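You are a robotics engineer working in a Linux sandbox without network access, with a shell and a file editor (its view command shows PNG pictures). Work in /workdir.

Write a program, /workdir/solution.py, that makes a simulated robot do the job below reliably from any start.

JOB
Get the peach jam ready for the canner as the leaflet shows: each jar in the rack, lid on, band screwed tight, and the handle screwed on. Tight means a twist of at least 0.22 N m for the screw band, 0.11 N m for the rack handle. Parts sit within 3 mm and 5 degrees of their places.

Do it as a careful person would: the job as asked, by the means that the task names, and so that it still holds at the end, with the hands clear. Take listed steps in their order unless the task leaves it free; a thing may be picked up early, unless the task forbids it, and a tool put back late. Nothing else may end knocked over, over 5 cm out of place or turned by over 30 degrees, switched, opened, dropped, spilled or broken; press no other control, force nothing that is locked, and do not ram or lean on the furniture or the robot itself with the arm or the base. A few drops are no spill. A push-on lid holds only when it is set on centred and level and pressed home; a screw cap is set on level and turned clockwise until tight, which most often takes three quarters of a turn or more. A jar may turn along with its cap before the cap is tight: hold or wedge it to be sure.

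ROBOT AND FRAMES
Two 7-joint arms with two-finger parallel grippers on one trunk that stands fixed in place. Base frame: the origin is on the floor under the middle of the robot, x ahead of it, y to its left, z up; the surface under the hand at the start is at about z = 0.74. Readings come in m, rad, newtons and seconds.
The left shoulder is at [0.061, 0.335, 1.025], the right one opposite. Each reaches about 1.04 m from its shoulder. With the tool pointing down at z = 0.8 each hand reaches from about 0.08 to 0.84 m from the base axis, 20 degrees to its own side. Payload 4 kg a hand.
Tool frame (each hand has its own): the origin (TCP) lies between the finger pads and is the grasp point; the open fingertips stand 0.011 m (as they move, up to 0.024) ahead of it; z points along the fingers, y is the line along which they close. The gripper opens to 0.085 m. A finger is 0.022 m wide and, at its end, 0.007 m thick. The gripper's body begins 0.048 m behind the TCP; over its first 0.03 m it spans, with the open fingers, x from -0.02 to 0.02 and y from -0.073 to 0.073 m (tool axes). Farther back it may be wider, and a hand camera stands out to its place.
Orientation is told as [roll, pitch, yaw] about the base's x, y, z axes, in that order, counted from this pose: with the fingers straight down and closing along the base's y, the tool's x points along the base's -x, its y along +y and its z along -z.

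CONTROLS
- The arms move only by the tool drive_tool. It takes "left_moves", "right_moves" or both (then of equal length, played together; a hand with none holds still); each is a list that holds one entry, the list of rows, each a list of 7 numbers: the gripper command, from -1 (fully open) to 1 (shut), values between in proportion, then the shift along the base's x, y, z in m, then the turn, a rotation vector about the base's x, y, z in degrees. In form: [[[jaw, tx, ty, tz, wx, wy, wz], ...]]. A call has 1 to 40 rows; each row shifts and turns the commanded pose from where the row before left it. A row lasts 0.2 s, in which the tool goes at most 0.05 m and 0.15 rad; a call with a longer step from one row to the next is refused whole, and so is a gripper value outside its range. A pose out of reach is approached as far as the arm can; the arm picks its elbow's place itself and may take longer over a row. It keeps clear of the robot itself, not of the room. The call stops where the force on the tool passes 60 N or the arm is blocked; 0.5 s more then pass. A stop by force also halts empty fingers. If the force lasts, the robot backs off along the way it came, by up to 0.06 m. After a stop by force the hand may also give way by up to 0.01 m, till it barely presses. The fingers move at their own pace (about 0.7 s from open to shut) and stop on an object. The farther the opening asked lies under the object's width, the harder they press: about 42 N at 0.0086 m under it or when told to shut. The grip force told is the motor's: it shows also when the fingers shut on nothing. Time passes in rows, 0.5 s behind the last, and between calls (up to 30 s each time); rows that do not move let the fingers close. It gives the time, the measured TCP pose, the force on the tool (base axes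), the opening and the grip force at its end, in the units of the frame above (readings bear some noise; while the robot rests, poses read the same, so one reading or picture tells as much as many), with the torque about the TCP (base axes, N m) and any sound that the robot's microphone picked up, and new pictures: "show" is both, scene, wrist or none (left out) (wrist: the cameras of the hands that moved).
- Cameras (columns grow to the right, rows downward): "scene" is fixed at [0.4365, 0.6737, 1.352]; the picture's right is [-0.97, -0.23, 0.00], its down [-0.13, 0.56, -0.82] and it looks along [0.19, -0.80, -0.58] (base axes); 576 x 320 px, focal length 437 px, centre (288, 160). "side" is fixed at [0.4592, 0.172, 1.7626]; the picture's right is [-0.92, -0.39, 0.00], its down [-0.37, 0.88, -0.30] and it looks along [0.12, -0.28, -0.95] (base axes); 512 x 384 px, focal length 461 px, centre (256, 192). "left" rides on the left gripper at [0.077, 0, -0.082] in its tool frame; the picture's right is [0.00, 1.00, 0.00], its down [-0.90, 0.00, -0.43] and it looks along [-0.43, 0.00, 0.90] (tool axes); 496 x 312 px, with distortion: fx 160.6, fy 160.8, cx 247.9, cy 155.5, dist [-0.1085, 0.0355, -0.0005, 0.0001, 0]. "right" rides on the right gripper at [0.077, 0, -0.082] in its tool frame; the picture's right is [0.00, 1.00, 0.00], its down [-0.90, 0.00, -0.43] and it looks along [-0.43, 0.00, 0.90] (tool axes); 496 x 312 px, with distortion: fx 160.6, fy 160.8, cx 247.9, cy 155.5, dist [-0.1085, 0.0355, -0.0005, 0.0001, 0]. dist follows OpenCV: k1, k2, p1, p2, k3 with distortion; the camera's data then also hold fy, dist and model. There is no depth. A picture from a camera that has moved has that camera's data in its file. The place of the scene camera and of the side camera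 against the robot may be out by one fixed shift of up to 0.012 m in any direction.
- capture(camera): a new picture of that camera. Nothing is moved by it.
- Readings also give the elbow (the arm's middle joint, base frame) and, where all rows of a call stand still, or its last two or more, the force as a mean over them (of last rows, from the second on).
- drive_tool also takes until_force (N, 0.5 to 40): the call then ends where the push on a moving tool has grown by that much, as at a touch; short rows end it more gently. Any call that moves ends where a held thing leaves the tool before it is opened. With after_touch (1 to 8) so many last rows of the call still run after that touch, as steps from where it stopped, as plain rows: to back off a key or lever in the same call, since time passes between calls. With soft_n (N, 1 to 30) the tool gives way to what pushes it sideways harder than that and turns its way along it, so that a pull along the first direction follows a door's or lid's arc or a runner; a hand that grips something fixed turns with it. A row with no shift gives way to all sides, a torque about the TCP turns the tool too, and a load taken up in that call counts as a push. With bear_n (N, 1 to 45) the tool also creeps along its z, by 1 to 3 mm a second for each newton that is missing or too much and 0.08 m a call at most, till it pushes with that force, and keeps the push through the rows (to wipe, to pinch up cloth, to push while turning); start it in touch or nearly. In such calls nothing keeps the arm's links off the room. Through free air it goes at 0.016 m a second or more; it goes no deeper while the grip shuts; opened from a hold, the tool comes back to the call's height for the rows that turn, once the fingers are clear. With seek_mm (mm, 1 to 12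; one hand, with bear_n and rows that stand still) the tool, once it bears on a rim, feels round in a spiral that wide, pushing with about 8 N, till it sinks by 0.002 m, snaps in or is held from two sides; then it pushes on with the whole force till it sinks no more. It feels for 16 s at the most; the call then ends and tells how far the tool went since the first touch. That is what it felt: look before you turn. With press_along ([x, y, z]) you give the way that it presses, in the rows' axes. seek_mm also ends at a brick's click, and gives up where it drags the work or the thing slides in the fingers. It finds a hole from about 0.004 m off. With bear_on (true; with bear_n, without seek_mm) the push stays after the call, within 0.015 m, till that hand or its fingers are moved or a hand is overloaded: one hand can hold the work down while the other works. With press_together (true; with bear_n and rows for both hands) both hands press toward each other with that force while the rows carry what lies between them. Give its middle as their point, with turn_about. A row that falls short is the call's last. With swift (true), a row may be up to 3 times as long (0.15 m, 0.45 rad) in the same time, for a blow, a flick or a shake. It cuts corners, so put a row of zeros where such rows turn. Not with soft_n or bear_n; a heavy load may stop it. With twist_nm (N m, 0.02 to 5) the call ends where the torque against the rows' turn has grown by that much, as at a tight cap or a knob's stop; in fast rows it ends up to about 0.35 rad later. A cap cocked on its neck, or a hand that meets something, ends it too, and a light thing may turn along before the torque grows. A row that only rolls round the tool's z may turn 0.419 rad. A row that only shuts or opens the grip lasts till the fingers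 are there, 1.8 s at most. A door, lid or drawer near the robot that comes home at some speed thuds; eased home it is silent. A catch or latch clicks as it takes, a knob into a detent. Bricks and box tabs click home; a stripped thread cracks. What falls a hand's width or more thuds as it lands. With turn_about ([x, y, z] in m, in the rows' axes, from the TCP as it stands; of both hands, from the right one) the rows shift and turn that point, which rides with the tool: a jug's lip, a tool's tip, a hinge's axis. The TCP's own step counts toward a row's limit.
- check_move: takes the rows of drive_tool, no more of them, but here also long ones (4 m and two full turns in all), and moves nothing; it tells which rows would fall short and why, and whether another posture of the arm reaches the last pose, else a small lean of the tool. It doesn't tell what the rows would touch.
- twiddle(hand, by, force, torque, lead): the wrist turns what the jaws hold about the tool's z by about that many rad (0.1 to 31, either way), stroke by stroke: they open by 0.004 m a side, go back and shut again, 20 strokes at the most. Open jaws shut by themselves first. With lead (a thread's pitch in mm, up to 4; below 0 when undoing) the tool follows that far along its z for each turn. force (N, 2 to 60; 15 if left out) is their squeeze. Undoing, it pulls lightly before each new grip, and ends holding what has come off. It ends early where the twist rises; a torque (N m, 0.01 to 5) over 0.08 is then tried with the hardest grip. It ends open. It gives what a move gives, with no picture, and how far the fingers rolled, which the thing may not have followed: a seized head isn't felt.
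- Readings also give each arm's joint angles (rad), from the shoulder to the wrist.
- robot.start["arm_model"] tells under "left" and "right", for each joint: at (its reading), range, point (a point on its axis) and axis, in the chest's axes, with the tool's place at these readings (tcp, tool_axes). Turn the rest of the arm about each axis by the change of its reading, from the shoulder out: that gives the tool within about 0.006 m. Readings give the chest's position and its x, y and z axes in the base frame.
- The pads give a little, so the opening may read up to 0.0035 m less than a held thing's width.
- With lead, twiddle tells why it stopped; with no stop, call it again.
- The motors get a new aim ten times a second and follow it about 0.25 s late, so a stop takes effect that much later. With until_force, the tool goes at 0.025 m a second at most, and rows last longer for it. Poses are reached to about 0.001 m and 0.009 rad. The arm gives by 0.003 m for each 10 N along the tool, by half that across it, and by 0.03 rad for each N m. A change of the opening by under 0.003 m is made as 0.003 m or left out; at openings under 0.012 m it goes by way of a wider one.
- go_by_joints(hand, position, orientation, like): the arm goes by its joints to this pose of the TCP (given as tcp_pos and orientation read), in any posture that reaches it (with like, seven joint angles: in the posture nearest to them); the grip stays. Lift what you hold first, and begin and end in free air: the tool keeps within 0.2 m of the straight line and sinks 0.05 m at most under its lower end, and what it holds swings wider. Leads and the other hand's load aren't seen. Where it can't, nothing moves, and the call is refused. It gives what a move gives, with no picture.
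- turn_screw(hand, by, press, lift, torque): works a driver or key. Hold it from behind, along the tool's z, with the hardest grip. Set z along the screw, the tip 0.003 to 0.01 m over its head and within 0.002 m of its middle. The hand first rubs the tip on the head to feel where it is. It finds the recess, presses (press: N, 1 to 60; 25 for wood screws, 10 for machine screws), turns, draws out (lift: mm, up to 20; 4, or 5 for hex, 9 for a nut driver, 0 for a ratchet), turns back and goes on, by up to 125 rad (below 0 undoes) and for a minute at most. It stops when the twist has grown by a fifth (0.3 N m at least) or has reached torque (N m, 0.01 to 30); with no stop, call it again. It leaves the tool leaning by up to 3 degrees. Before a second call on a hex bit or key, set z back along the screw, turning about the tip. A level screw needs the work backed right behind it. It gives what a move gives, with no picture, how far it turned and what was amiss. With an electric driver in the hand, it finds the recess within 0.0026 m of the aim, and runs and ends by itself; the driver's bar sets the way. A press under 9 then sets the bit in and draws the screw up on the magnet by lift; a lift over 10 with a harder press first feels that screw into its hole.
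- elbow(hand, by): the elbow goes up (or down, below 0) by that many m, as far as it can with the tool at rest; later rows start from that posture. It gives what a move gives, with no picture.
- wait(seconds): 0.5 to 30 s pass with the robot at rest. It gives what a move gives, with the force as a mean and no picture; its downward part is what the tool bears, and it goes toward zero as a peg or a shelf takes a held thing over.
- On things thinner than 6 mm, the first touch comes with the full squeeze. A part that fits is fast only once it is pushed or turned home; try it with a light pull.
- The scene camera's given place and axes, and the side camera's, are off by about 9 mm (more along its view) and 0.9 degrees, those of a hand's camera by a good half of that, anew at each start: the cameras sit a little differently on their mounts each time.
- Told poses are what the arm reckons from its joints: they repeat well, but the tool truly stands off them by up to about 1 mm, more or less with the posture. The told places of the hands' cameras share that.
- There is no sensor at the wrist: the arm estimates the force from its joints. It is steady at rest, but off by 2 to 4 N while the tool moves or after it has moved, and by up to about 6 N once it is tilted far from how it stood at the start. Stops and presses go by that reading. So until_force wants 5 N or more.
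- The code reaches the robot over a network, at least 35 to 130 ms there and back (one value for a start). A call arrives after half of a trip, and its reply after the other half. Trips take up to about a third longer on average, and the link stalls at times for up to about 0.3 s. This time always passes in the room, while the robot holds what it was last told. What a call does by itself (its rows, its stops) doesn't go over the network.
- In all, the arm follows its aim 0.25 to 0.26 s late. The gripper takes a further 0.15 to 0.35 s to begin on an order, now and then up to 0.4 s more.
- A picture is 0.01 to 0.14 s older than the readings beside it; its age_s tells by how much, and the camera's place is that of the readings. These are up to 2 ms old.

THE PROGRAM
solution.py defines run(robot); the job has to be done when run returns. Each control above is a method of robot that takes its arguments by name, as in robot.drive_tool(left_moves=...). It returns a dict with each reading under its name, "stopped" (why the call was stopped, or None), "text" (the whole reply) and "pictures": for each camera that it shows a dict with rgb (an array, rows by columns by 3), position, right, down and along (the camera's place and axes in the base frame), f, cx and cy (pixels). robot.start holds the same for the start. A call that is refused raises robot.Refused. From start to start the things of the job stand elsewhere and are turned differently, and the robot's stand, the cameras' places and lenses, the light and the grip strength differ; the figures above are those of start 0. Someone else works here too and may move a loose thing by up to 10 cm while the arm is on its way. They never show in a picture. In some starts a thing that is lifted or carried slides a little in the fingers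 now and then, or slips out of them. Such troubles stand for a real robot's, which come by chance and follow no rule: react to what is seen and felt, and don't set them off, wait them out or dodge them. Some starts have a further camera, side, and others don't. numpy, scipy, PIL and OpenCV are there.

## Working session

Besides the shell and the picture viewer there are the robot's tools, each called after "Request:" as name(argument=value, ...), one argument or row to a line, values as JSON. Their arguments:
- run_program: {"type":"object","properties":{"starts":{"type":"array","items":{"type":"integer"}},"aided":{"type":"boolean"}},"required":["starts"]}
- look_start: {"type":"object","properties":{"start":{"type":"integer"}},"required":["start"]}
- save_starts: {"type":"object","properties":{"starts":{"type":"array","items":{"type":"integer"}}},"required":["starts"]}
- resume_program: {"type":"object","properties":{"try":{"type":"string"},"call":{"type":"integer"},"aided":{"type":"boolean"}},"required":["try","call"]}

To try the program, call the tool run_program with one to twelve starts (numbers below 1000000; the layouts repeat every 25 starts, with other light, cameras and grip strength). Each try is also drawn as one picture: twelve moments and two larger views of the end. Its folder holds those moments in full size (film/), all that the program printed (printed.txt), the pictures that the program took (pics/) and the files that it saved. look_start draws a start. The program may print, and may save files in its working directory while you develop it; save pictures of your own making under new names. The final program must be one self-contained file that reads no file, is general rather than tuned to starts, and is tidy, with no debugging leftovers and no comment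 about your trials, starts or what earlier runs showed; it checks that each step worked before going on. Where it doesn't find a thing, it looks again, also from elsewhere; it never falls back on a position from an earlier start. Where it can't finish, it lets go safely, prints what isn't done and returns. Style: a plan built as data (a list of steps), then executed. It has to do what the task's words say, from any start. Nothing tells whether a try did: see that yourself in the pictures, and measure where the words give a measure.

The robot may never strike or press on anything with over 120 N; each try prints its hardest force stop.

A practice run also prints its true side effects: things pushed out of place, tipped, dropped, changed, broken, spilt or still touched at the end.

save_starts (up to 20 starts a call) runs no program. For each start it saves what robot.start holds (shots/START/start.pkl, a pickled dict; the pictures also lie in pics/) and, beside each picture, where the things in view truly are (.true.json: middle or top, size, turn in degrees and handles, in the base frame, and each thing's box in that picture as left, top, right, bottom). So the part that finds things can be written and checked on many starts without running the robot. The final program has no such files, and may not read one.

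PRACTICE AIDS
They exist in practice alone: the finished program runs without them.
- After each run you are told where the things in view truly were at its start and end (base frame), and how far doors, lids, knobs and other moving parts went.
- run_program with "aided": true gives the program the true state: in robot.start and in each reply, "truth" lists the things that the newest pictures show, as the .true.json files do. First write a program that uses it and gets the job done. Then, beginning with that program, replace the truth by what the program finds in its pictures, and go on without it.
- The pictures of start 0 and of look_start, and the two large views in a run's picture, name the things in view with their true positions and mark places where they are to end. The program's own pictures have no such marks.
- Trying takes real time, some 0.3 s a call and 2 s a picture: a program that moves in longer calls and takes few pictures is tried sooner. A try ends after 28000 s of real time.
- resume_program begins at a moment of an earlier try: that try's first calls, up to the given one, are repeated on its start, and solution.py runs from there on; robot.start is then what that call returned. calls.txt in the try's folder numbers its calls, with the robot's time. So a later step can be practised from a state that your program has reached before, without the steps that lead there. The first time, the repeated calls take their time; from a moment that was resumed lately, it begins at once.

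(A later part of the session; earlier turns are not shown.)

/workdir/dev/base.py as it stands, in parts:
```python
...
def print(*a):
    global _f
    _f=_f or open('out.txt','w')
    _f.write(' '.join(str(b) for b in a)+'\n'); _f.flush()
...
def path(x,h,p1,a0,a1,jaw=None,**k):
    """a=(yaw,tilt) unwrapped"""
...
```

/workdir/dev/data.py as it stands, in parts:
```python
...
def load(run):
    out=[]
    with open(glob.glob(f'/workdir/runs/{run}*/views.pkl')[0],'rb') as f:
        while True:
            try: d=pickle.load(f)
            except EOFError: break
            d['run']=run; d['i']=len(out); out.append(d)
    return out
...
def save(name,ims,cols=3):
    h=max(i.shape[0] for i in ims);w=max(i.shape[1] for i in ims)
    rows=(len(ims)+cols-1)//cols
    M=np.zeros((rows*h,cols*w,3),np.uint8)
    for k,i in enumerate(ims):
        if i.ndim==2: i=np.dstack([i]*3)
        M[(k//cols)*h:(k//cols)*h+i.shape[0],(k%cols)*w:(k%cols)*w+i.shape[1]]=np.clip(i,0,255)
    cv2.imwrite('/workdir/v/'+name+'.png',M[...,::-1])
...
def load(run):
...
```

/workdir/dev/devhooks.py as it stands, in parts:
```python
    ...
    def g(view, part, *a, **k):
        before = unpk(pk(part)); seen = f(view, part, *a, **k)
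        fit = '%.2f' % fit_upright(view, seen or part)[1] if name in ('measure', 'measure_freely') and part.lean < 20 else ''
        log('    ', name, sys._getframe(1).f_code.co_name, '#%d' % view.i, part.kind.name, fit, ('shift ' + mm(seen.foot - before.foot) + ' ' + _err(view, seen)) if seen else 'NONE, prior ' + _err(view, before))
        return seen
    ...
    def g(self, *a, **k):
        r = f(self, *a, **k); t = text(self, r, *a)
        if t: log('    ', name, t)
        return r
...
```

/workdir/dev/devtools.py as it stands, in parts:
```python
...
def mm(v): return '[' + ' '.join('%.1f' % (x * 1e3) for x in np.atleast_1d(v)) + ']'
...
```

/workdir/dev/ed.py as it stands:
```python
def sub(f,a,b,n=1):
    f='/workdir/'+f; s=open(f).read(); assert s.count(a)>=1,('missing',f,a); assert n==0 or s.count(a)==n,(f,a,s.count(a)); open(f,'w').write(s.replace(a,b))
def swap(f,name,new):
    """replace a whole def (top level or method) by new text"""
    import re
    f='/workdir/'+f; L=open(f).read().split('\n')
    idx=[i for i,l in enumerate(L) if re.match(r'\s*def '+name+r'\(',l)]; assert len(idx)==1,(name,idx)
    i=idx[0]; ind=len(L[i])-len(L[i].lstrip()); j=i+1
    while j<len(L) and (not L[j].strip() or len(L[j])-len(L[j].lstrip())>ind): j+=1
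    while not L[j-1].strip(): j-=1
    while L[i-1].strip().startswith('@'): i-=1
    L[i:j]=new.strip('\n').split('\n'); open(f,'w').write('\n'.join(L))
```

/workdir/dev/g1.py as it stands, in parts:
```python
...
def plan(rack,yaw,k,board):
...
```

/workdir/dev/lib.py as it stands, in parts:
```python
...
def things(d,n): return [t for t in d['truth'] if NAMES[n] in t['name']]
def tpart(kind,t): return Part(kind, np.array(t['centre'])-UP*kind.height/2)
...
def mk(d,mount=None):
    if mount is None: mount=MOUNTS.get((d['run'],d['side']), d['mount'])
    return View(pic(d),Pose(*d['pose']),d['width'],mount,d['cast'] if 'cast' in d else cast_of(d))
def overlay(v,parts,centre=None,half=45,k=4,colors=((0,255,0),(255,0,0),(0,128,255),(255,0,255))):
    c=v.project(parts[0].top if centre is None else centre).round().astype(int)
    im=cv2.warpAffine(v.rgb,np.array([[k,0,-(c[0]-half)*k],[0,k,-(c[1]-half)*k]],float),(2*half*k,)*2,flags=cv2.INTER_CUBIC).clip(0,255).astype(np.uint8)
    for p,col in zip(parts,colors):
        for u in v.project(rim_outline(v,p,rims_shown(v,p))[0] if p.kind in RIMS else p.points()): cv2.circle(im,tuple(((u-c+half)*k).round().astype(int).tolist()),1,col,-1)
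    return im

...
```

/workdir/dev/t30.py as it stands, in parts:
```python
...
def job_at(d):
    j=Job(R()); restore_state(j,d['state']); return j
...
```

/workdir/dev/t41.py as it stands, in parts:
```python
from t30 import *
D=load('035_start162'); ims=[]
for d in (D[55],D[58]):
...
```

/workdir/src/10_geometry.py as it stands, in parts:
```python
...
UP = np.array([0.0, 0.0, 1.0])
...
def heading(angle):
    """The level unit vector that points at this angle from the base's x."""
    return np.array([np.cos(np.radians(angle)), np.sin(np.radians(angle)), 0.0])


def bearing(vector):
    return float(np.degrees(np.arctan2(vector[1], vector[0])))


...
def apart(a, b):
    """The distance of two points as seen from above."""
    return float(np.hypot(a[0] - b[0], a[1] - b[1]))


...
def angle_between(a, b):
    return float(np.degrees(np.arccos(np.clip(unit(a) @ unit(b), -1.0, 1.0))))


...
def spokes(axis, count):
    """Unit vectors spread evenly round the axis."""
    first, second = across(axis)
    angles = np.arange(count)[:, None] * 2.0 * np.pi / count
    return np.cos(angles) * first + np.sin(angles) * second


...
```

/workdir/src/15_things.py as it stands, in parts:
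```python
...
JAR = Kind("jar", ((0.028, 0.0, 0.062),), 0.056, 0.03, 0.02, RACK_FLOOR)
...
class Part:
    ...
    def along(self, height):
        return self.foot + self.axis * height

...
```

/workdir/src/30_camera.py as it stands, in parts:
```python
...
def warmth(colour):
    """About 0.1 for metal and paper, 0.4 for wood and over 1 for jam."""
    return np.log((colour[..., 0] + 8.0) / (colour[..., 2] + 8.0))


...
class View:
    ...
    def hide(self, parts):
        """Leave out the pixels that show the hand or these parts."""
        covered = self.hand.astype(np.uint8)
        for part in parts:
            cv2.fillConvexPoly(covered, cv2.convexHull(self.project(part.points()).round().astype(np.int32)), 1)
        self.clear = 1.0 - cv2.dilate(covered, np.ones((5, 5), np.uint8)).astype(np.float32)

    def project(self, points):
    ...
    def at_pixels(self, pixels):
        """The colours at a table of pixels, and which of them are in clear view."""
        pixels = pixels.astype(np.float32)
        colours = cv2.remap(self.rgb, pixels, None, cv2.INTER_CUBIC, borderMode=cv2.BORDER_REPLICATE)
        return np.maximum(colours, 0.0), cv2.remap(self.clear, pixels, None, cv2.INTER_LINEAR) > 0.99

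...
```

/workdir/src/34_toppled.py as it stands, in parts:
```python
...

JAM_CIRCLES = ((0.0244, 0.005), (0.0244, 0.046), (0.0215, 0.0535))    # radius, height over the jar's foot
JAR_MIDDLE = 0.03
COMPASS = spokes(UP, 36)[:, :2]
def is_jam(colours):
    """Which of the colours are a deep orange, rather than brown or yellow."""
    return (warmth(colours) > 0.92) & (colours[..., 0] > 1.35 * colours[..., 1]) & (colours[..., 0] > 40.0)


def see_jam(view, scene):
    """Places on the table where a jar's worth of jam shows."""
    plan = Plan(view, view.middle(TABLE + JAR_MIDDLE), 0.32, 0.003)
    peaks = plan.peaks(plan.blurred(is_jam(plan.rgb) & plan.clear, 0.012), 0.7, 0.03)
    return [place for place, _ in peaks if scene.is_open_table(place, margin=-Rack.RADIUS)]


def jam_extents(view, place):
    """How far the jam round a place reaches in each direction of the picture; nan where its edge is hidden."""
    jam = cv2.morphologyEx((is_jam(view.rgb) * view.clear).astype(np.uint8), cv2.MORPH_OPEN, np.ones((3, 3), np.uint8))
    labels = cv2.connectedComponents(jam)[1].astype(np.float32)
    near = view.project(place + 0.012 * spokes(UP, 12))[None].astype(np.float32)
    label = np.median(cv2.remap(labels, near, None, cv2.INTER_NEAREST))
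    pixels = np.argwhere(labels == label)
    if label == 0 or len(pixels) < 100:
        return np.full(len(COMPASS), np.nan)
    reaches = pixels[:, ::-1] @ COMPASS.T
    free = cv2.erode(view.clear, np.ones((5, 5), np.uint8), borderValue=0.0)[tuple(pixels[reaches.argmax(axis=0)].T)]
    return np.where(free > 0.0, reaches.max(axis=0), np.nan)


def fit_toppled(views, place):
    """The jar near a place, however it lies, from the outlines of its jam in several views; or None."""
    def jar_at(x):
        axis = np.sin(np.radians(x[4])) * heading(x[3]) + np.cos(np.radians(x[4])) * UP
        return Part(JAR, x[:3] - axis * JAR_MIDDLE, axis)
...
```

Request:
run_program(
  starts=[162,153,164],
  aided=true,
)

```text
start 162: the program ran to its end; ended at 1297 s after 685 calls; force stops 0; side effects: cr jar2 broken; spilled 78 ml or g; something was spilt; picture: runs/037_start162/film.png
truly, at the start (base frame, m): small canning rack middle [0.646, -0.017, 0.757], turned -87.0 degrees; little peach jam jar middle [0.65, 0.245, 0.775], turned -90.0 degrees; flat canning lid middle [0.537, -0.222, 0.763], turned -90.0 degrees; little peach jam jar middle [0.65, 0.155, 0.775], turned -90.0 degrees; flat canning lid middle [0.537, -0.3, 0.763], turned -90.0 degrees; little peach jam jar middle [0.56, 0.245, 0.775], turned -90.0 degrees; flat canning lid middle [0.615, -0.222, 0.763], turned -90.0 degrees; little peach jam jar middle [0.56, 0.155, 0.775], turned -90.0 degrees; flat canning lid middle [0.615, -0.3, 0.763], turned -90.0 degrees; screw band middle [0.526, -0.484, 0.747], turned 79.0 degrees; screw band middle [0.782, -0.342, 0.747], turned 24.0 degrees; screw band middle [0.693, -0.222, 0.755], turned -90.0 degrees; screw band middle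 [0.693, -0.3, 0.755], turned -90.0 degrees; rack handle middle [0.602, -0.406, 0.761], turned -104.0 degrees; blue enamel jar tray middle [0.605, 0.2, 0.745], turned -90.0 degrees; lid drying board middle [0.615, -0.3, 0.753], turned -90.0 degrees
truly, at the end (base frame, m): small canning rack middle [0.63, -0.016, 0.757], turned -86.0 degrees; little peach jam jar middle [0.675, -0.056, 0.78], turned -130.0 degrees; flat canning lid middle [0.537, -0.222, 0.763], turned -90.0 degrees; little peach jam jar middle [0.586, 0.023, 0.78], turned 78.0 degrees; flat canning lid middle [0.537, -0.3, 0.763], turned -90.0 degrees; little peach jam jar middle [31.299, 11.326, -59.98], turned 114.0 degrees; flat canning lid middle [0.615, -0.222, 0.763], turned -90.0 degrees; little peach jam jar middle [0.67, 0.028, 0.78], turned -90.0 degrees; flat canning lid middle [0.615, -0.3, 0.763], turned -90.0 degrees; screw band middle [0.526, -0.484, 0.747], turned 79.0 degrees; screw band middle [0.782, -0.342, 0.747], turned 24.0 degrees; screw band middle [0.693, -0.222, 0.755], turned -90.0 degrees; screw band middle [0.693, -0.3, 0.755], turned -90.0 degrees; rack handle middle [0.602, -0.406, 0.761], turned -104.0 degrees; water bottle middle [0.6, 0.66, 0.906], turned 90.0 degrees; pill dish middle [0.32, 0.68, 0.81], turned 0.0 degrees
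Trouble in 'set the far left jar in the rack': practice topple.
Trouble in 'set the near left jar in the rack': practice topple.
Trouble in 'set the near left jar in the rack': the jar has slipped from the left hand.
Trouble in 'set the near right jar in the rack': no upright jar is to be seen.
Trouble in 'set the near right jar in the rack': no upright jar is to be seen.
Trouble in 'set the near right jar in the rack': no upright jar is to be seen.
Trouble in 'set the near right jar in the rack': no upright jar is to be seen.
Trouble in 'set the near right jar in the rack': no upright jar is to be seen.
Trouble in 'set the near right jar in the rack': no upright jar is to be seen.
Trouble in 'set the near right jar in the rack': no upright jar is to be seen.
Trouble in 'set the near right jar in the rack': no upright jar is to be seen.
Not done: set the near right jar in the rack.

start 153: the program ran to its end; ended at 1236 s after 657 calls; force stops 0; side effects: none; picture: runs/037_start153/film.png
truly, at the start (base frame, m): small canning rack middle [0.593, 0.116, 0.757], turned -97.0 degrees; little peach jam jar middle [0.6, 0.395, 0.775], turned -90.0 degrees; flat canning lid middle [0.487, -0.072, 0.763], turned -90.0 degrees; little peach jam jar middle [0.6, 0.305, 0.775], turned -90.0 degrees; flat canning lid middle [0.487, -0.15, 0.763], turned -90.0 degrees; little peach jam jar middle [0.51, 0.395, 0.775], turned -90.0 degrees; flat canning lid middle [0.565, -0.072, 0.763], turned -90.0 degrees; little peach jam jar middle [0.51, 0.305, 0.775], turned -90.0 degrees; flat canning lid middle [0.565, -0.15, 0.763], turned -90.0 degrees; screw band middle [0.397, -0.208, 0.747], turned 10.0 degrees; screw band middle [0.581, -0.242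, 0.755], turned -101.0 degrees; screw band middle [0.643, -0.072, 0.755], turned -90.0 degrees; screw band middle [0.643, -0.15, 0.755], turned -90.0 degrees; rack handle middle [0.723, -0.236, 0.753], turned -30.0 degrees; lid drying board middle [0.565, -0.15, 0.753], turned -90.0 degrees; blue enamel jar tray middle [0.555, 0.35, 0.745], turned -90.0 degrees
truly, at the end (base frame, m): small canning rack middle [0.593, 0.116, 0.757], turned -97.0 degrees; little peach jam jar middle [0.556, 0.162, 0.78], turned 139.0 degrees; flat canning lid middle [0.487, -0.072, 0.763], turned -90.0 degrees; little peach jam jar middle [0.629, 0.068, 0.78], turned -70.0 degrees; flat canning lid middle [0.487, -0.15, 0.763], turned -90.0 degrees; little peach jam jar middle [0.501, 0.302, 0.772], turned -9.0 degrees; flat canning lid middle [0.565, -0.072, 0.763], turned -90.0 degrees; little peach jam jar middle [0.641, 0.153, 0.78], turned -89.0 degrees; flat canning lid middle [0.565, -0.15, 0.763], turned -90.0 degrees; screw band middle [0.397, -0.208, 0.747], turned 10.0 degrees; screw band middle [0.581, -0.242, 0.755], turned -101.0 degrees; screw band middle [0.643, -0.072, 0.755], turned -90.0 degrees; screw band middle [0.643, -0.15, 0.755], turned -90.0 degrees; rack handle middle [0.723, -0.236, 0.753], turned -30.0 degrees; blue enamel jar tray middle [0.554, 0.35, 0.745], turned -90.0 degrees; water bottle middle [0.55, 0.81, 0.906], turned 90.0 degrees
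Trouble in 'set the far right jar in the rack': practice topple.
Trouble in 'set the near left jar in the rack': practice topple.
Trouble in 'set the near left jar in the rack': no upright jar is to be seen.
Trouble in 'set the near right jar in the rack': no upright jar is to be seen.
Trouble in 'set the near right jar in the rack': no upright jar is to be seen.
Trouble in 'set the near right jar in the rack': the jar is not where it was.
Trouble in 'set the near right jar in the rack': no upright jar is to be seen.
Trouble in 'set the near right jar in the rack': the jar is not where it was.
Trouble in 'set the near right jar in the rack': no upright jar is to be seen.
Trouble in 'set the near right jar in the rack': the jar is not where it was.
Trouble in 'set the near right jar in the rack': no upright jar is to be seen.
Not done: set the near right jar in the rack.

start 164: the program ran to its end; ended at 1075 s after 565 calls; force stops 0; side effects: none; picture: runs/037_start164/film.png
truly, at the start (base frame, m): small canning rack middle [0.697, 0.127, 0.757], turned -86.0 degrees; little peach jam jar middle [0.7, 0.395, 0.775], turned -90.0 degrees; flat canning lid middle [0.587, -0.072, 0.763], turned -90.0 degrees; little peach jam jar middle [0.7, 0.305, 0.775], turned -90.0 degrees; flat canning lid middle [0.587, -0.15, 0.763], turned -90.0 degrees; little peach jam jar middle [0.61, 0.395, 0.775], turned -90.0 degrees; flat canning lid middle [0.665, -0.072, 0.763], turned -90.0 degrees; little peach jam jar middle [0.61, 0.305, 0.775], turned -90.0 degrees; flat canning lid middle [0.665, -0.15, 0.763], turned -90.0 degrees; screw band middle [0.505, -0.243, 0.747], turned 86.0 degrees; screw band middle [0.665, -0.228, 0.755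], turned -90.0 degrees; screw band middle [0.743, -0.072, 0.755], turned -90.0 degrees; screw band middle [0.747, -0.16, 0.755], turned -157.0 degrees; rack handle middle [0.82, -0.249, 0.753], turned -9.0 degrees; lid drying board middle [0.665, -0.15, 0.753], turned -90.0 degrees; blue enamel jar tray middle [0.655, 0.35, 0.745], turned -90.0 degrees
truly, at the end (base frame, m): small canning rack middle [0.661, 0.126, 0.757], turned -83.0 degrees; little peach jam jar middle [0.614, 0.162, 0.78], turned 63.0 degrees; flat canning lid middle [0.587, -0.072, 0.763], turned -90.0 degrees; little peach jam jar middle [0.675, 0.412, 0.772], turned -131.0 degrees; flat canning lid middle [0.587, -0.15, 0.763], turned -90.0 degrees; little peach jam jar middle [0.708, 0.088, 0.78], turned -150.0 degrees; flat canning lid middle [0.665, -0.072, 0.763], turned -90.0 degrees; little peach jam jar middle [0.699, 0.172, 0.78], turned -89.0 degrees; flat canning lid middle [0.665, -0.15, 0.763], turned -90.0 degrees; screw band middle [0.505, -0.243, 0.747], turned 86.0 degrees; screw band middle [0.665, -0.228, 0.755], turned -90.0 degrees; screw band middle [0.743, -0.072, 0.755], turned -90.0 degrees; screw band middle [0.747, -0.16, 0.755], turned -157.0 degrees; rack handle middle [0.82, -0.249, 0.753], turned -9.0 degrees; blue enamel jar tray middle [0.655, 0.35, 0.745], turned -90.0 degrees; water bottle middle [0.65, 0.81, 0.906], turned 90.0 degrees
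Trouble in 'set the near left jar in the rack': practice topple.
Trouble in 'set the near right jar in the rack': practice topple.
Trouble in 'set the near right jar in the rack': no upright jar is to be seen.
Trouble in 'set the near right jar in the rack': no upright jar is to be seen.
Trouble in 'set the near right jar in the rack': no upright jar is to be seen.
Trouble in 'set the near right jar in the rack': the toppled jar is not where it was.
Trouble in 'set the near right jar in the rack': no upright jar is to be seen.
Trouble in 'set the near right jar in the rack': no upright jar is to be seen.
Trouble in 'set the near right jar in the rack': no upright jar is to be seen.
Not done: set the near right jar in the rack.
```

```bash
cd /workdir && for r in runs/037*; do echo "#### $r"; awk '/^== /{n=$2} n>=7' $r/out.txt | grep -E "^== |TOPPLE|RELAY|JARS|TROUBLE|see_toppled|plan_righting|lay_down|missing \[[1-9]|!" | sed -E 's/ b\[.*//; s/\[\(.fill.*//; s/board .* missing/missing/' | cut -c1-150; done
```

```text
#### runs/037_start153
== 7 set the far left jar in the rack call 41 t 81.3 cpu 20
== 8 set the far right jar in the rack call 66 t 121.4 cpu 24
TOPPLE [485.6 286.2 753.0] 97 [277.  58.   0.]
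JARS [([0.6, 0.395, 0.775], 0), ([0.6, 0.305, 0.775], 0), ([0.501, 0.302, 0.772], 90)]
TROUBLE call 81 practice topple []
     survey missing [1, 0, 0, 0]
== 9 set the near left jar in the rack call 149 t 262.5 cpu 55
TOPPLE [644.2 288.7 753.0] 150 [330.  58.   0.]
JARS [([0.674, 0.309, 0.771], 83), ([0.501, 0.302, 0.772], 90)]
TROUBLE call 164 practice topple []
     survey missing [2, 0, 0, 0]
TROUBLE call 209 no upright jar is to be seen [('place_jar', 2083), ('fill', 1755), ('pick', 1641)]
     survey missing [1, 0, 0, 0] h[704.6 -283.9]
     see_toppled [676.2 309.1 770.3] az 166 lean 87 err [2.2 0.1 -0.7] tilt 83 was az 171 lean 85
     plan_righting left [166. -47.   0.] -> [599.2 305.3 744.0] lean 0 [240.  40.   0.]
     feel lay_down short [0.2] left [240.  40.  -0.] F [-2.4  1.7  3.1] w 0.0548
     see_toppled [597.6 304.8 775.0] az 5 lean 5 err [-1.4 0.8 0.0] tilt 0 was az 0 lean 0
== 10 set the near right jar in the rack call 317 t 566.9 cpu 123
TROUBLE call 317 no upright jar is to be seen [('dev_topple', 2517), ('pick', 1641)]
     survey missing [1, 0, 0, 0]
TROUBLE call 363 no upright jar is to be seen [('place_jar', 2083), ('fill', 1755), ('pick', 1641)]
TROUBLE call 412 the jar is not where it was [('place_jar', 2083), ('fill', 1755), ('pick', 1645), ('see_part', 1634)]
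     survey missing [1, 0, 0, 0]
TROUBLE call 461 no upright jar is to be seen [('place_jar', 2083), ('fill', 1755), ('pick', 1641)]
TROUBLE call 510 the jar is not where it was [('place_jar', 2083), ('fill', 1755), ('pick', 1645), ('see_part', 1634)]
     survey missing [1, 0, 0, 0] h[703.1 -290.8]
TROUBLE call 559 no upright jar is to be seen [('place_jar', 2083), ('fill', 1755), ('pick', 1641)]
TROUBLE call 608 the jar is not where it was [('place_jar', 2083), ('fill', 1755), ('pick', 1645), ('see_part', 1634)]
     survey missing [1, 0, 0, 0] h[702.3 -290.5]
TROUBLE call 654 no upright jar is to be seen [('place_jar', 2083), ('fill', 1755), ('pick', 1641)]
#### runs/037_start162
== 7 set the far left jar in the rack call 53 t 109.4 cpu 20
TOPPLE [550.7 290.6 753.0] -140 [40. 58.  0.]
JARS [([0.65, 0.245, 0.775], 0), ([0.65, 0.155, 0.775], 0), ([31.299, 11.326, -59.98], 51), ([0.56, 0.155, 0.775], 0)]
TROUBLE call 69 practice topple []
     survey missing [1, 0, 0, 0]
== 8 set the far right jar in the rack call 137 t 259.0 cpu 50
== 9 set the near left jar in the rack call 160 t 287.2 cpu 54
TOPPLE [713.2 220.2 753.0] 98 [278.  57.   0.]
JARS [([0.738, 0.239, 0.767], 90), ([31.299, 11.326, -59.98], 51)]
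TROUBLE call 174 practice topple []
     survey missing [1, 0, 0, 0]
     see_toppled [738.5 241.4 767.7] az 94 lean 91 err [0.5 2.4 0.7] tilt 90 was az -91 lean 87
     plan_righting left [ 94. -51.   0.] -> [650.6 245.4 744.0] lean 0 [90. 40.  0.]
     feel lay_down short [2.3] left [90. 40.  0.] F [1.6 1.2 1. ] w 0.0548
     see_toppled [650.0 246.9 774.5] az -10 lean 3 err [-1.0 1.9 -0.5] tilt 0 was az 0 lean 0
   ! 264 stopped in row 4 (left hand): the held thing left the tool; the commanded pose is now the measured one
TROUBLE call 264 the jar has slipped from the left hand [('place_jar', 2083), ('fill', 1755), ('set_down', 1718), ('see_seat', 1666), ('look_from', 14
     survey missing [1, 0, 0, 0]
== 10 set the near right jar in the rack call 339 t 608.3 cpu 113
TROUBLE call 339 no upright jar is to be seen [('dev_topple', 2517), ('pick', 1641)]
     survey missing [1, 0, 0, 0]
TROUBLE call 388 no upright jar is to be seen [('place_jar', 2083), ('fill', 1755), ('pick', 1641)]
     survey missing [1, 0, 0, 0]
TROUBLE call 438 no upright jar is to be seen [('place_jar', 2083), ('fill', 1755), ('pick', 1641)]
     survey missing [1, 0, 0, 0]
TROUBLE call 485 no upright jar is to be seen [('place_jar', 2083), ('fill', 1755), ('pick', 1641)]
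     survey missing [1, 0, 0, 0]
TROUBLE call 535 no upright jar is to be seen [('place_jar', 2083), ('fill', 1755), ('pick', 1641)]
     survey missing [1, 0, 0, 0] h[545.9 -398.1]
TROUBLE call 582 no upright jar is to be seen [('place_jar', 2083), ('fill', 1755), ('pick', 1641)]
     survey missing [1, 0, 0, 0]
TROUBLE call 632 no upright jar is to be seen [('place_jar', 2083), ('fill', 1755), ('pick', 1641)]
     survey missing [1, 0, 0, 0]
TROUBLE call 682 no upright jar is to be seen [('place_jar', 2083), ('fill', 1755), ('pick', 1641)]
#### runs/037_start164
== 7 set the far left jar in the rack call 54 t 110.2 cpu 20
== 8 set the far right jar in the rack call 74 t 135.5 cpu 24
== 9 set the near left jar in the rack call 97 t 162.9 cpu 27
TOPPLE [759.1 446.4 753.0] 115 [295.  58.   0.]
JARS [([0.769, 0.455, 0.768], 90), ([0.7, 0.305, 0.775], 0)]
TROUBLE call 112 practice topple []
     see_toppled [769.1 455.5 767.6] az 134 lean 95 err [0.1 0.5 -0.4] tilt 90 was az 123 lean 104
     plan_righting left [134. -55.   0.] -> [609.2 301.0 744.0] lean 0 [70. 40.  0.]
     feel lay_down short [1.8] left [70. 40.  0.] F [ 0.9  0.2 -1.6] w 0.0557
     see_toppled [607.6 301.6 774.5] az 14 lean 4 err [-1.4 0.6 -0.5] tilt 0 was az 0 lean 0
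== 10 set the near right jar in the rack call 212 t 362.1 cpu 60
TOPPLE [701.5 386.9 753.0] 140 [320.  58.   0.]
JARS [([0.675, 0.412, 0.772], 90)]
TROUBLE call 227 practice topple []
     survey missing [1, 0, 0, 0]
TROUBLE call 275 no upright jar is to be seen [('place_jar', 2083), ('fill', 1755), ('pick', 1641)]
     survey missing [1, 0, 0, 0]
TROUBLE call 320 no upright jar is to be seen [('place_jar', 2083), ('fill', 1755), ('pick', 1641)]
     survey missing [1, 0, 0, 0]
TROUBLE call 365 no upright jar is to be seen [('place_jar', 2083), ('fill', 1755), ('pick', 1641)]
TROUBLE call 420 the toppled jar is not where it was [('see_toppled', 2064)]
     survey missing [1, 0, 0, 0]
TROUBLE call 469 no upright jar is to be seen [('place_jar', 2083), ('fill', 1755), ('pick', 1641)]
     survey missing [1, 0, 0, 0]
TROUBLE call 514 no upright jar is to be seen [('place_jar', 2083), ('fill', 1755), ('pick', 1641)]
     survey missing [1, 0, 0, 0]
TROUBLE call 562 no upright jar is to be seen [('place_jar', 2083), ('fill', 1755), ('pick', 1641)]
```

```bash
cd /workdir/dev; cat > t44.py <<'EOF'
from t30 import *
def groups(run):
    """consecutive survey or see_toppled views that show a toppled jar"""
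    D=load(run); out=[]; cur=[]; kind=None
    for d in D:
        k='close' if 'see_toppled' in d['tag'] else 'survey' if ('survey' in d['tag'] or 'find_board' in d['tag']) else None
        if k!=kind or (k=='close' and len(cur)==5):
            if cur and kind: out.append((kind,cur))
            cur=[]; kind=k
        cur.append(d)
    if cur and kind: out.append((kind,cur))
    res=[]
    for k,G in out:
        T={tuple(t['centre']):t for d in G for t in things(d,'jar') if 'tray' not in t['name'] and t['centre'][2]>0.7}
        for t in T.values():
            if t['tilt']>10: res.append((k,G,t,[tpart(JAR,u) for u in T.values() if u['tilt']<=10]))
    return res
def draw(v,c3,jar,half=30,k=4):
    c=v.project(c3).round().astype(int); im=overlay(v,[],centre=c3,half=half,k=k)
    if jar:
        for r,h in JAM_CIRCLES:
            for u in v.project(jar.along(h)+r*spokes(jar.axis,24)): cv2.circle(im,tuple(((u-c+half)*k).round().astype(int).tolist()),1,(0,255,0),-1)
    m=cv2.warpAffine((is_jam(v.rgb)*200+55*v.clear).astype(np.uint8),np.array([[k,0,-(c[0]-half)*k],[0,k,-(c[1]-half)*k]],float),(2*half*k,)*2,flags=cv2.INTER_NEAREST)
    return [im,m]
if __name__=='__main__':
    ims=[]
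    for run,pos in (('037_start153',0.501),('037_start164',0.675)):
        k,G,t,others=[g for g in groups(run) if g[2]['centre'][0]==pos and g[0]=='survey'][0]
        c=np.array(t['centre']); n=0
        for d in G:
            v=mk(d); v.hide(others); e=jam_extents(v,c); u=v.project(c)
            if 20<u[0]<476 and 20<u[1]<260 and d['side']=='left' and n<6: n+=1; ims+=draw(v,c,None); print(d['i'],np.isfinite(e).sum(),end=' | ')
        print()
    save('a',ims,6)
EOF
python3 t44.py
```

```text
28 36 | 29 0 | 34 0 | 35 36 | 39 0 | 42 36 | 
73 36 | 74 36 | 79 36 | 80 27 | 83 36 | 84 36 | 
```

View /workdir/v/a.png

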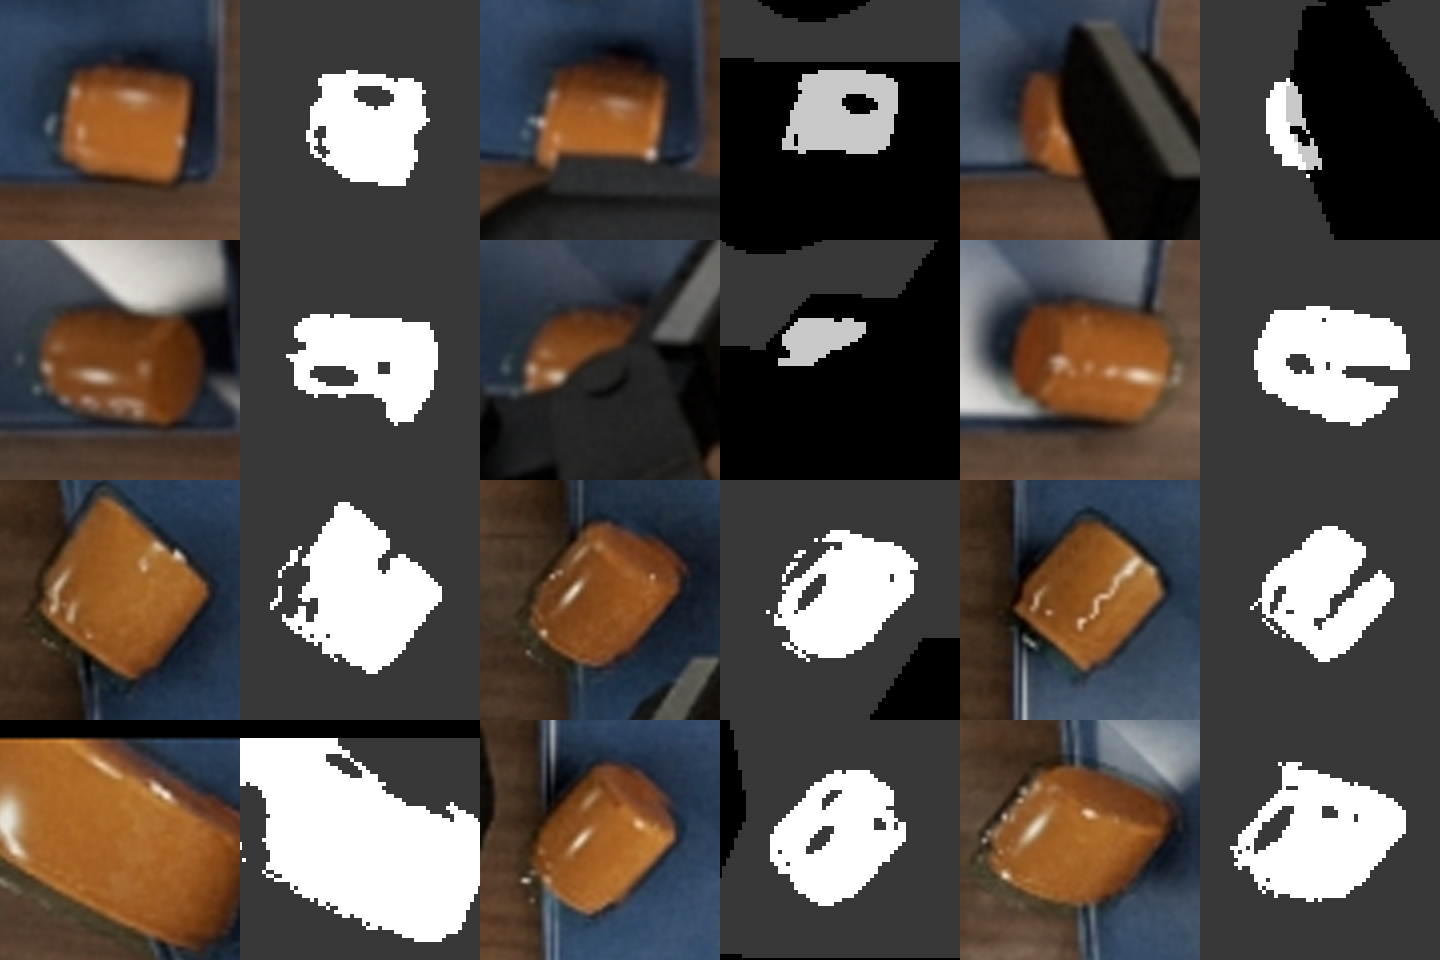

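```bash
cd /workdir/dev; cat > t45.py <<'EOF'
from t44 import *
import t30, itertools
AZ={0.688:36,0.501:90,0.674:166,0.738:94,0.769:134,0.675:140}
GS=[]
for run in ('035_start162','037_start153','037_start162','037_start164'):
    seen=collections.Counter() if False else {}
    for k,G,t,others in groups(run):
        key=(k,t['centre'][0]); seen[key]=seen.get(key,0)+1
        if seen[key]>3 or t['centre'][0] not in AZ: continue
        c=np.array(t['centre']); V=[mk(d) for d in G]
        for v in V: v.hide(others)
        V=[v for v in V if np.isfinite(jam_extents(v,c)).any()]
        GS.append((run,k,t,c,V))
print([(g[1][0],g[2]['centre'][0],len(g[4])) for g in GS])
def variant(name):
    if name=='cur': return is_jam0
    if name=='w8': return lambda c:(warmth(c)>0.8)&(c[...,0]>1.35*c[...,1])&(c[...,0]>40)
    kind,a,b=name
    def f(c):
        wood=np.median(c[...,0]-c[...,2],where=None) if False else None
        chroma=c[...,0]-c[...,2]; strong=is_jam0(c)
        ref=cv2.dilate(cv2.blur(chroma*strong,(5,5)),np.ones((21,21),np.uint8))
        return (chroma>a*ref)&(ref>40)&(warmth(c)>b)&(c[...,0]>1.2*c[...,1])
    return f
is_jam0=is_jam
for name in ('cur','w8',('c',0.5,0.6),('c',0.6,0.5),('c',0.4,0.7)):
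    t30.is_jam=variant(name)
    E=[[jam_extents(v,g[3]) for v in g[4]] for g in GS]
    keys=sorted(AZ)
    def res(x):
        C=((x[0],x[1]),(x[0],x[2]),(x[3],x[4])); out=[]
        for g,e in zip(GS,E):
            az=x[5+keys.index(g[2]['centre'][0])]; L=np.radians(g[2]['tilt']); ax=np.sin(L)*heading(az)+np.cos(L)*UP; p=Part(JAR,g[3]-ax*0.031,ax)
            pts=np.vstack([p.along(h)+r*spokes(ax,48) for r,h in C])
            for v,ee in zip(g[4],e):
                m=((v.project(pts)@COMPASS.T).max(axis=0)-ee); out.append(m[np.isfinite(m)])
        return np.concatenate(out)
    r=least_squares(res,[0.0244,0.005,0.046,0.0215,0.0535,*[AZ[k] for k in keys]],loss='cauchy',f_scale=1.0,x_scale=[0.001]*5+[3]*len(keys))
    print(name,(r.x[:5]*1e3).round(1),r.x[5:].round(),len(r.fun),np.percentile(r.fun,[5,25,50,75,95]).round(2))
EOF
python3 t45.py
```

```text
[('s', 0.688, 8), ('s', 0.688, 7), ('s', 0.688, 6), ('s', 0.501, 6), ('s', 0.674, 6), ('s', 0.501, 6), ('s', 0.674, 5), ('s', 0.501, 7), ('c', 0.674, 5), ('c', 0.501, 3), ('c', 0.501, 5), ('s', 0.738, 5), ('c', 0.738, 5), ('s', 0.769, 4), ('c', 0.769, 5), ('s', 0.675, 7), ('s', 0.675, 6), ('s', 0.675, 6), ('c', 0.675, 5)]
cur [23.1  6.  43.9 17.6 54.1] [ 78. 175. 139.  33.  94. 136.] 3635 [-3.28 -1.22  0.01  1.07  3.01]
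w8 [23.1  6.  43.9 17.6 54.1] [ 78. 175. 139.  33.  94. 136.] 3635 [-3.28 -1.22  0.01  1.07  3.01]
('c', 0.5, 0.6) [23.1  6.  43.9 17.6 54.1] [ 78. 175. 139.  33.  94. 136.] 3635 [-3.28 -1.22  0.01  1.07  3.01]
('c', 0.6, 0.5) [23.1  6.  43.9 17.6 54.1] [ 78. 175. 139.  33.  94. 136.] 3635 [-3.28 -1.22  0.01  1.07  3.01]
('c', 0.4, 0.7) [23.1  6.  43.9 17.6 54.1] [ 78. 175. 139.  33.  94. 136.] 3635 [-3.28 -1.22  0.01  1.07  3.01]
```

```bash
cd /workdir/dev; sed -i "s/t30.is_jam=variant(name)/jam_extents.__globals__['is_jam']=variant(name)/" t45.py; python3 t45.py | tail -5; cat > t46.py <<'EOF'
from t44 import *
ims=[]
for run in ('037_start153','037_start162','037_start164'):
    for k,G,t,others in groups(run):
        if k=='close' and len(ims)<25 and t['centre'][0] in (0.674,0.738,0.769,0.675) and len(G)==5:
            for d in G: ims.append(overlay(mk(d),[],centre=np.array(t['centre']),half=40,k=3))
save('a',ims,5)
EOF
python3 t46.py
```

```text
cur [23.1  6.  43.9 17.6 54.1] [ 78. 175. 139.  33.  94. 136.] 3635 [-3.28 -1.22  0.01  1.07  3.01]
w8 [23.9  5.7 43.8 19.1 54.1] [ 77. 172. 139.  33.  94. 135.] 3605 [-3.52 -1.34 -0.06  0.98  2.41]
('c', 0.5, 0.6) [23.2  5.9 44.7 19.7 53.4] [ 78. 166. 138.  41.  94. 134.] 3597 [-1.94 -0.65  0.05  0.76  2.16]
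('c', 0.6, 0.5) [22.6  6.3 44.8 19.6 52.8] [ 78. 166. 138.  43.  95. 134.] 3593 [-1.83 -0.63  0.08  0.81  2.68]
('c', 0.4, 0.7) [23.6  5.5 45.1 19.6 54. ] [ 78. 167. 139.  38.  95. 133.] 3599 [-2.34 -0.85  0.04  0.78  2.02]
```

View /workdir/v/a.png

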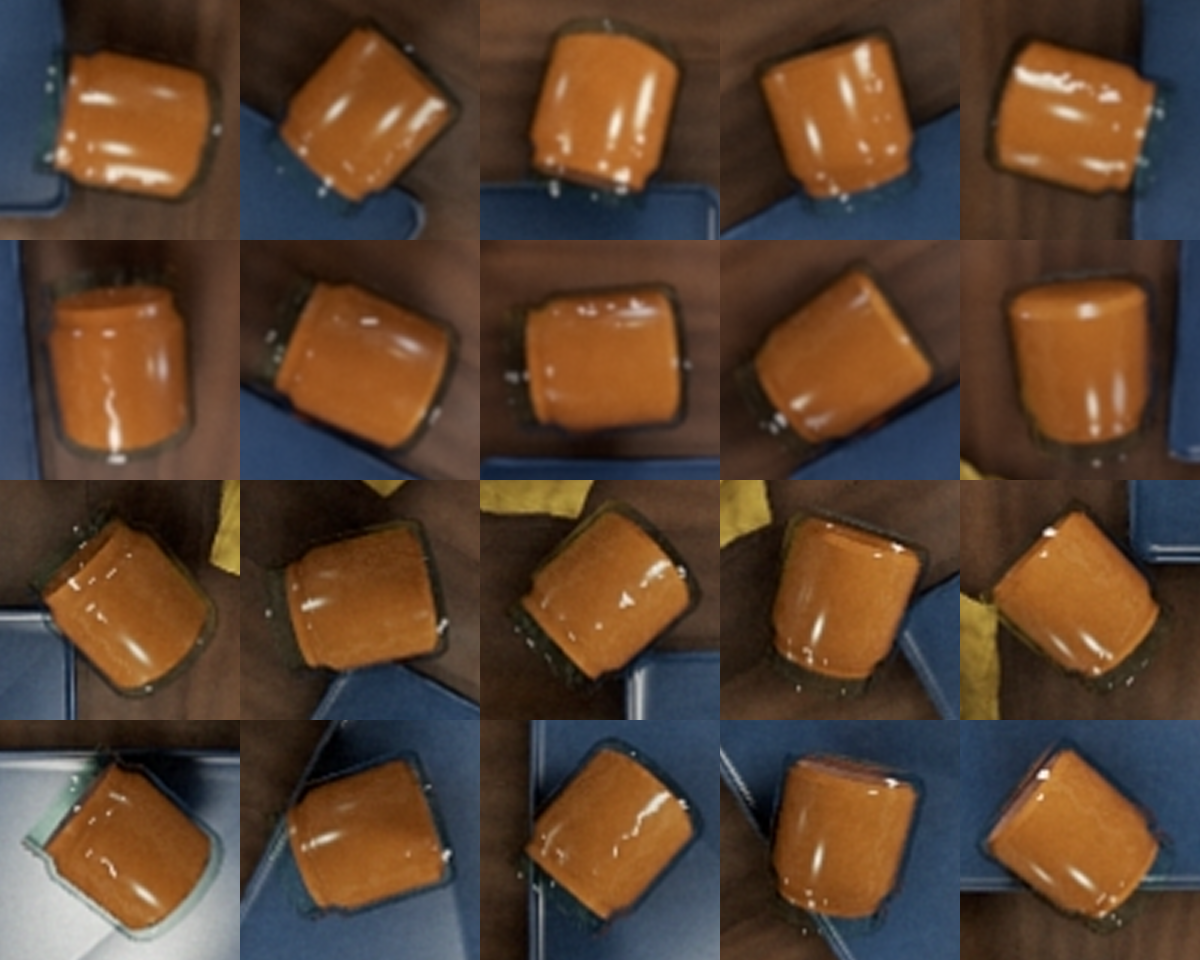

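```bash
cd /workdir && python3 - <<'EOF'
import sys
sys.path.insert(0,'dev')
from ed import sub, swap
f='src/34_toppled.py'
sub(f,'((0.0244, 0.005), (0.0244, 0.046), (0.0215, 0.0535))','((0.0232, 0.006), (0.0232, 0.0447), (0.0197, 0.0534))')
swap(f,'is_jam','''
def is_orange(colours, least_warmth):
    return (warmth(colours) > least_warmth) & (colours[..., 0] > 1.3 * colours[..., 1]) & (colours[..., 0] > 40.0)
''')
sub(f,'is_jam(plan.rgb) & plan.clear, 0.012), 0.7,','is_orange(plan.rgb, 0.92) & plan.clear, 0.012), 0.6,')
swap(f,'jam_extents','''
def jam_extents(view, place):
    """How far the jam round a place reaches in each direction of the picture; nan where its edge is hidden."""
    near = view.project(np.array([place + radius * spokes(UP, 12) for radius in (0.006, 0.013)])).astype(np.float32)
    colours, clear = view.at_pixels(near)
    if (is_orange(colours, 0.92) & clear).mean() < 0.4:
        return np.full(len(COMPASS), np.nan)
    deep = view.rgb @ [1.0, 0.0, -1.0] > 0.5 * np.percentile(colours @ [1.0, 0.0, -1.0], 75)
    jam = (deep & is_orange(view.rgb, 0.6) & (view.clear > 0.0)).astype(np.uint8)
    labels = cv2.connectedComponents(cv2.morphologyEx(jam, cv2.MORPH_OPEN, np.ones((3, 3), np.uint8)))[1]
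    hits = cv2.remap(labels.astype(np.float32), near, None, cv2.INTER_NEAREST)
    pixels = np.argwhere(np.isin(labels, hits[hits > 0.0]))
    reaches = pixels[:, ::-1] @ COMPASS.T
    if not len(pixels):
        return np.full(len(COMPASS), np.nan)
    free = cv2.erode(view.clear, np.ones((5, 5), np.uint8), borderValue=0.0)[tuple(pixels[reaches.argmax(axis=0)].T)]
    return np.where(free > 0.0, reaches.max(axis=0), np.nan)
''')
EOF
cd dev; sed -i 's/is_jam(v.rgb)/is_orange(v.rgb,0.92)/' t44.py; cat > t47.py <<'EOF'
from t44 import *
import sys
G_=fit_toppled.__globals__; ls=G_['least_squares']; F=[]
def spy(*a,**k): r=ls(*a,**k); F.append(r); return r
G_['least_squares']=spy
for run in sys.argv[1:]:
    seen={}
    for k,G,t,others in groups(run):
        key=(k,t['centre'][0]); seen[key]=seen.get(key,0)+1
        if seen[key]>3: continue
        c=np.array(t['centre']); V=[mk(d) for d in G]; sc=job_at(G[-1]).scene
        for v in V: v.hide(others)
        spots=[s for v in V for s in see_jam(v,sc)]; near=[s for s in spots if apart(s,c)<0.03]
        F.clear(); t0=time.time(); jar=fit_toppled(V,near[0] if near else c+0.004)
        if not F: print(run,k,c,'too few'); continue
        ax=lambda f: np.sin(np.radians(f.x[4]))*heading(f.x[3])+np.cos(np.radians(f.x[4]))*UP
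        ok=[f for f in F if ax(f)[2]>-0.34]; b=min(ok,key=lambda f:f.cost); o=min([f.cost for f in ok if angle_between(ax(f),ax(b))>30] or [np.inf])
        print(run[4:],k[0],c,t['tilt'],'spots %d/%d'%(len(near),len(spots)),'n',len(b.fun),'err',mm(b.x[:3]-c),'az %.0f lean %.0f'%(bearing(ax(b)),angle_between(ax(b),UP)),'med %.2f'%np.median(abs(b.fun)),'other x%.2f'%(o/b.cost),'%.1fs'%(time.time()-t0), '' if jar else 'REJECTED')
EOF
python3 t47.py 035_start162 037_start153 037_start162 037_start164
```

```text
start162 s [0.688 0.281 0.776] 81 spots 7/13 n 255 err [-0.1 1.1 1.6] az 42 lean 81 med 0.49 other x1.37 1.3s 
start162 s [0.688 0.281 0.776] 81 spots 6/12 n 252 err [-0.3 1.4 1.3] az 41 lean 83 med 0.47 other x1.33 1.4s 
start162 s [0.688 0.281 0.776] 81 spots 6/12 n 236 err [0.2 1.3 1.5] az 41 lean 80 med 0.54 other x1.22 1.2s 
start153 s [0.501 0.302 0.772] 90 spots 3/9 n 189 err [-0.5 -1.5 0.9] az 82 lean 92 med 0.43 other x1.54 1.2s 
start153 s [0.674 0.309 0.771] 83 spots 7/18 n 260 err [1.8 -0.8 0.2] az 166 lean 85 med 0.53 other x1.42 1.1s 
start153 s [0.501 0.302 0.772] 90 spots 3/18 n 206 err [-0.2 -1.7 1.3] az 78 lean 91 med 0.48 other x1.30 1.2s 
start153 s [0.674 0.309 0.771] 83 spots 6/18 n 252 err [1.6 -0.8 0.8] az 168 lean 84 med 0.47 other x1.46 1.3s 
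start153 s [0.501 0.302 0.772] 90 spots 5/18 n 244 err [-0.7 -1.9 1.9] az 81 lean 92 med 0.54 other x1.38 1.5s 
start153 c [0.674 0.309 0.771] 83 spots 5/13 n 180 err [1.9 -0.7 1.7] az 166 lean 84 med 0.34 other x2.15 0.7s 
start153 c [0.501 0.302 0.772] 90 spots 3/13 n 83 err [-0.2 -4.6 4.1] az -55 lean 50 med 0.83 other x1.03 0.7s 
start153 c [0.501 0.302 0.772] 90 spots 5/6 n 163 err [-2.3 -1.7 0.2] az 79 lean 89 med 0.84 other x1.14 0.8s 
start162 s [0.738 0.239 0.767] 90 spots 5/11 n 180 err [-0.8 -0.2 2.1] az 94 lean 87 med 0.47 other x1.33 1.1s 
start162 c [0.738 0.239 0.767] 90 spots 5/10 n 180 err [-0.3 0.0 2.8] az 95 lean 90 med 0.41 other x1.91 0.6s 
start164 s [0.769 0.455 0.768] 90 spots 3/5 n 140 err [0.5 -1.5 1.9] az 133 lean 94 med 0.36 other x2.09 1.0s 
start164 c [0.769 0.455 0.768] 90 spots 5/8 n 180 err [0.4 -0.7 3.2] az 134 lean 94 med 0.36 other x2.19 0.5s 
start164 s [0.675 0.412 0.772] 90 spots 7/8 n 226 err [1.4 -1.5 1.2] az 137 lean 94 med 0.44 other x1.36 1.2s 
start164 s [0.675 0.412 0.772] 90 spots 6/8 n 205 err [1.2 -1.8 0.6] az 137 lean 95 med 0.46 other x1.39 1.4s 
start164 s [0.675 0.412 0.772] 90 spots 7/8 n 242 err [1.4 -1.2 0.4] az 138 lean 94 med 0.52 other x1.42 1.2s 
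start164 c [0.675 0.412 0.772] 90 spots 5/7 n 180 err [1.0 -1.3 0.9] az 138 lean 89 med 0.47 other x1.63 0.6s 
```

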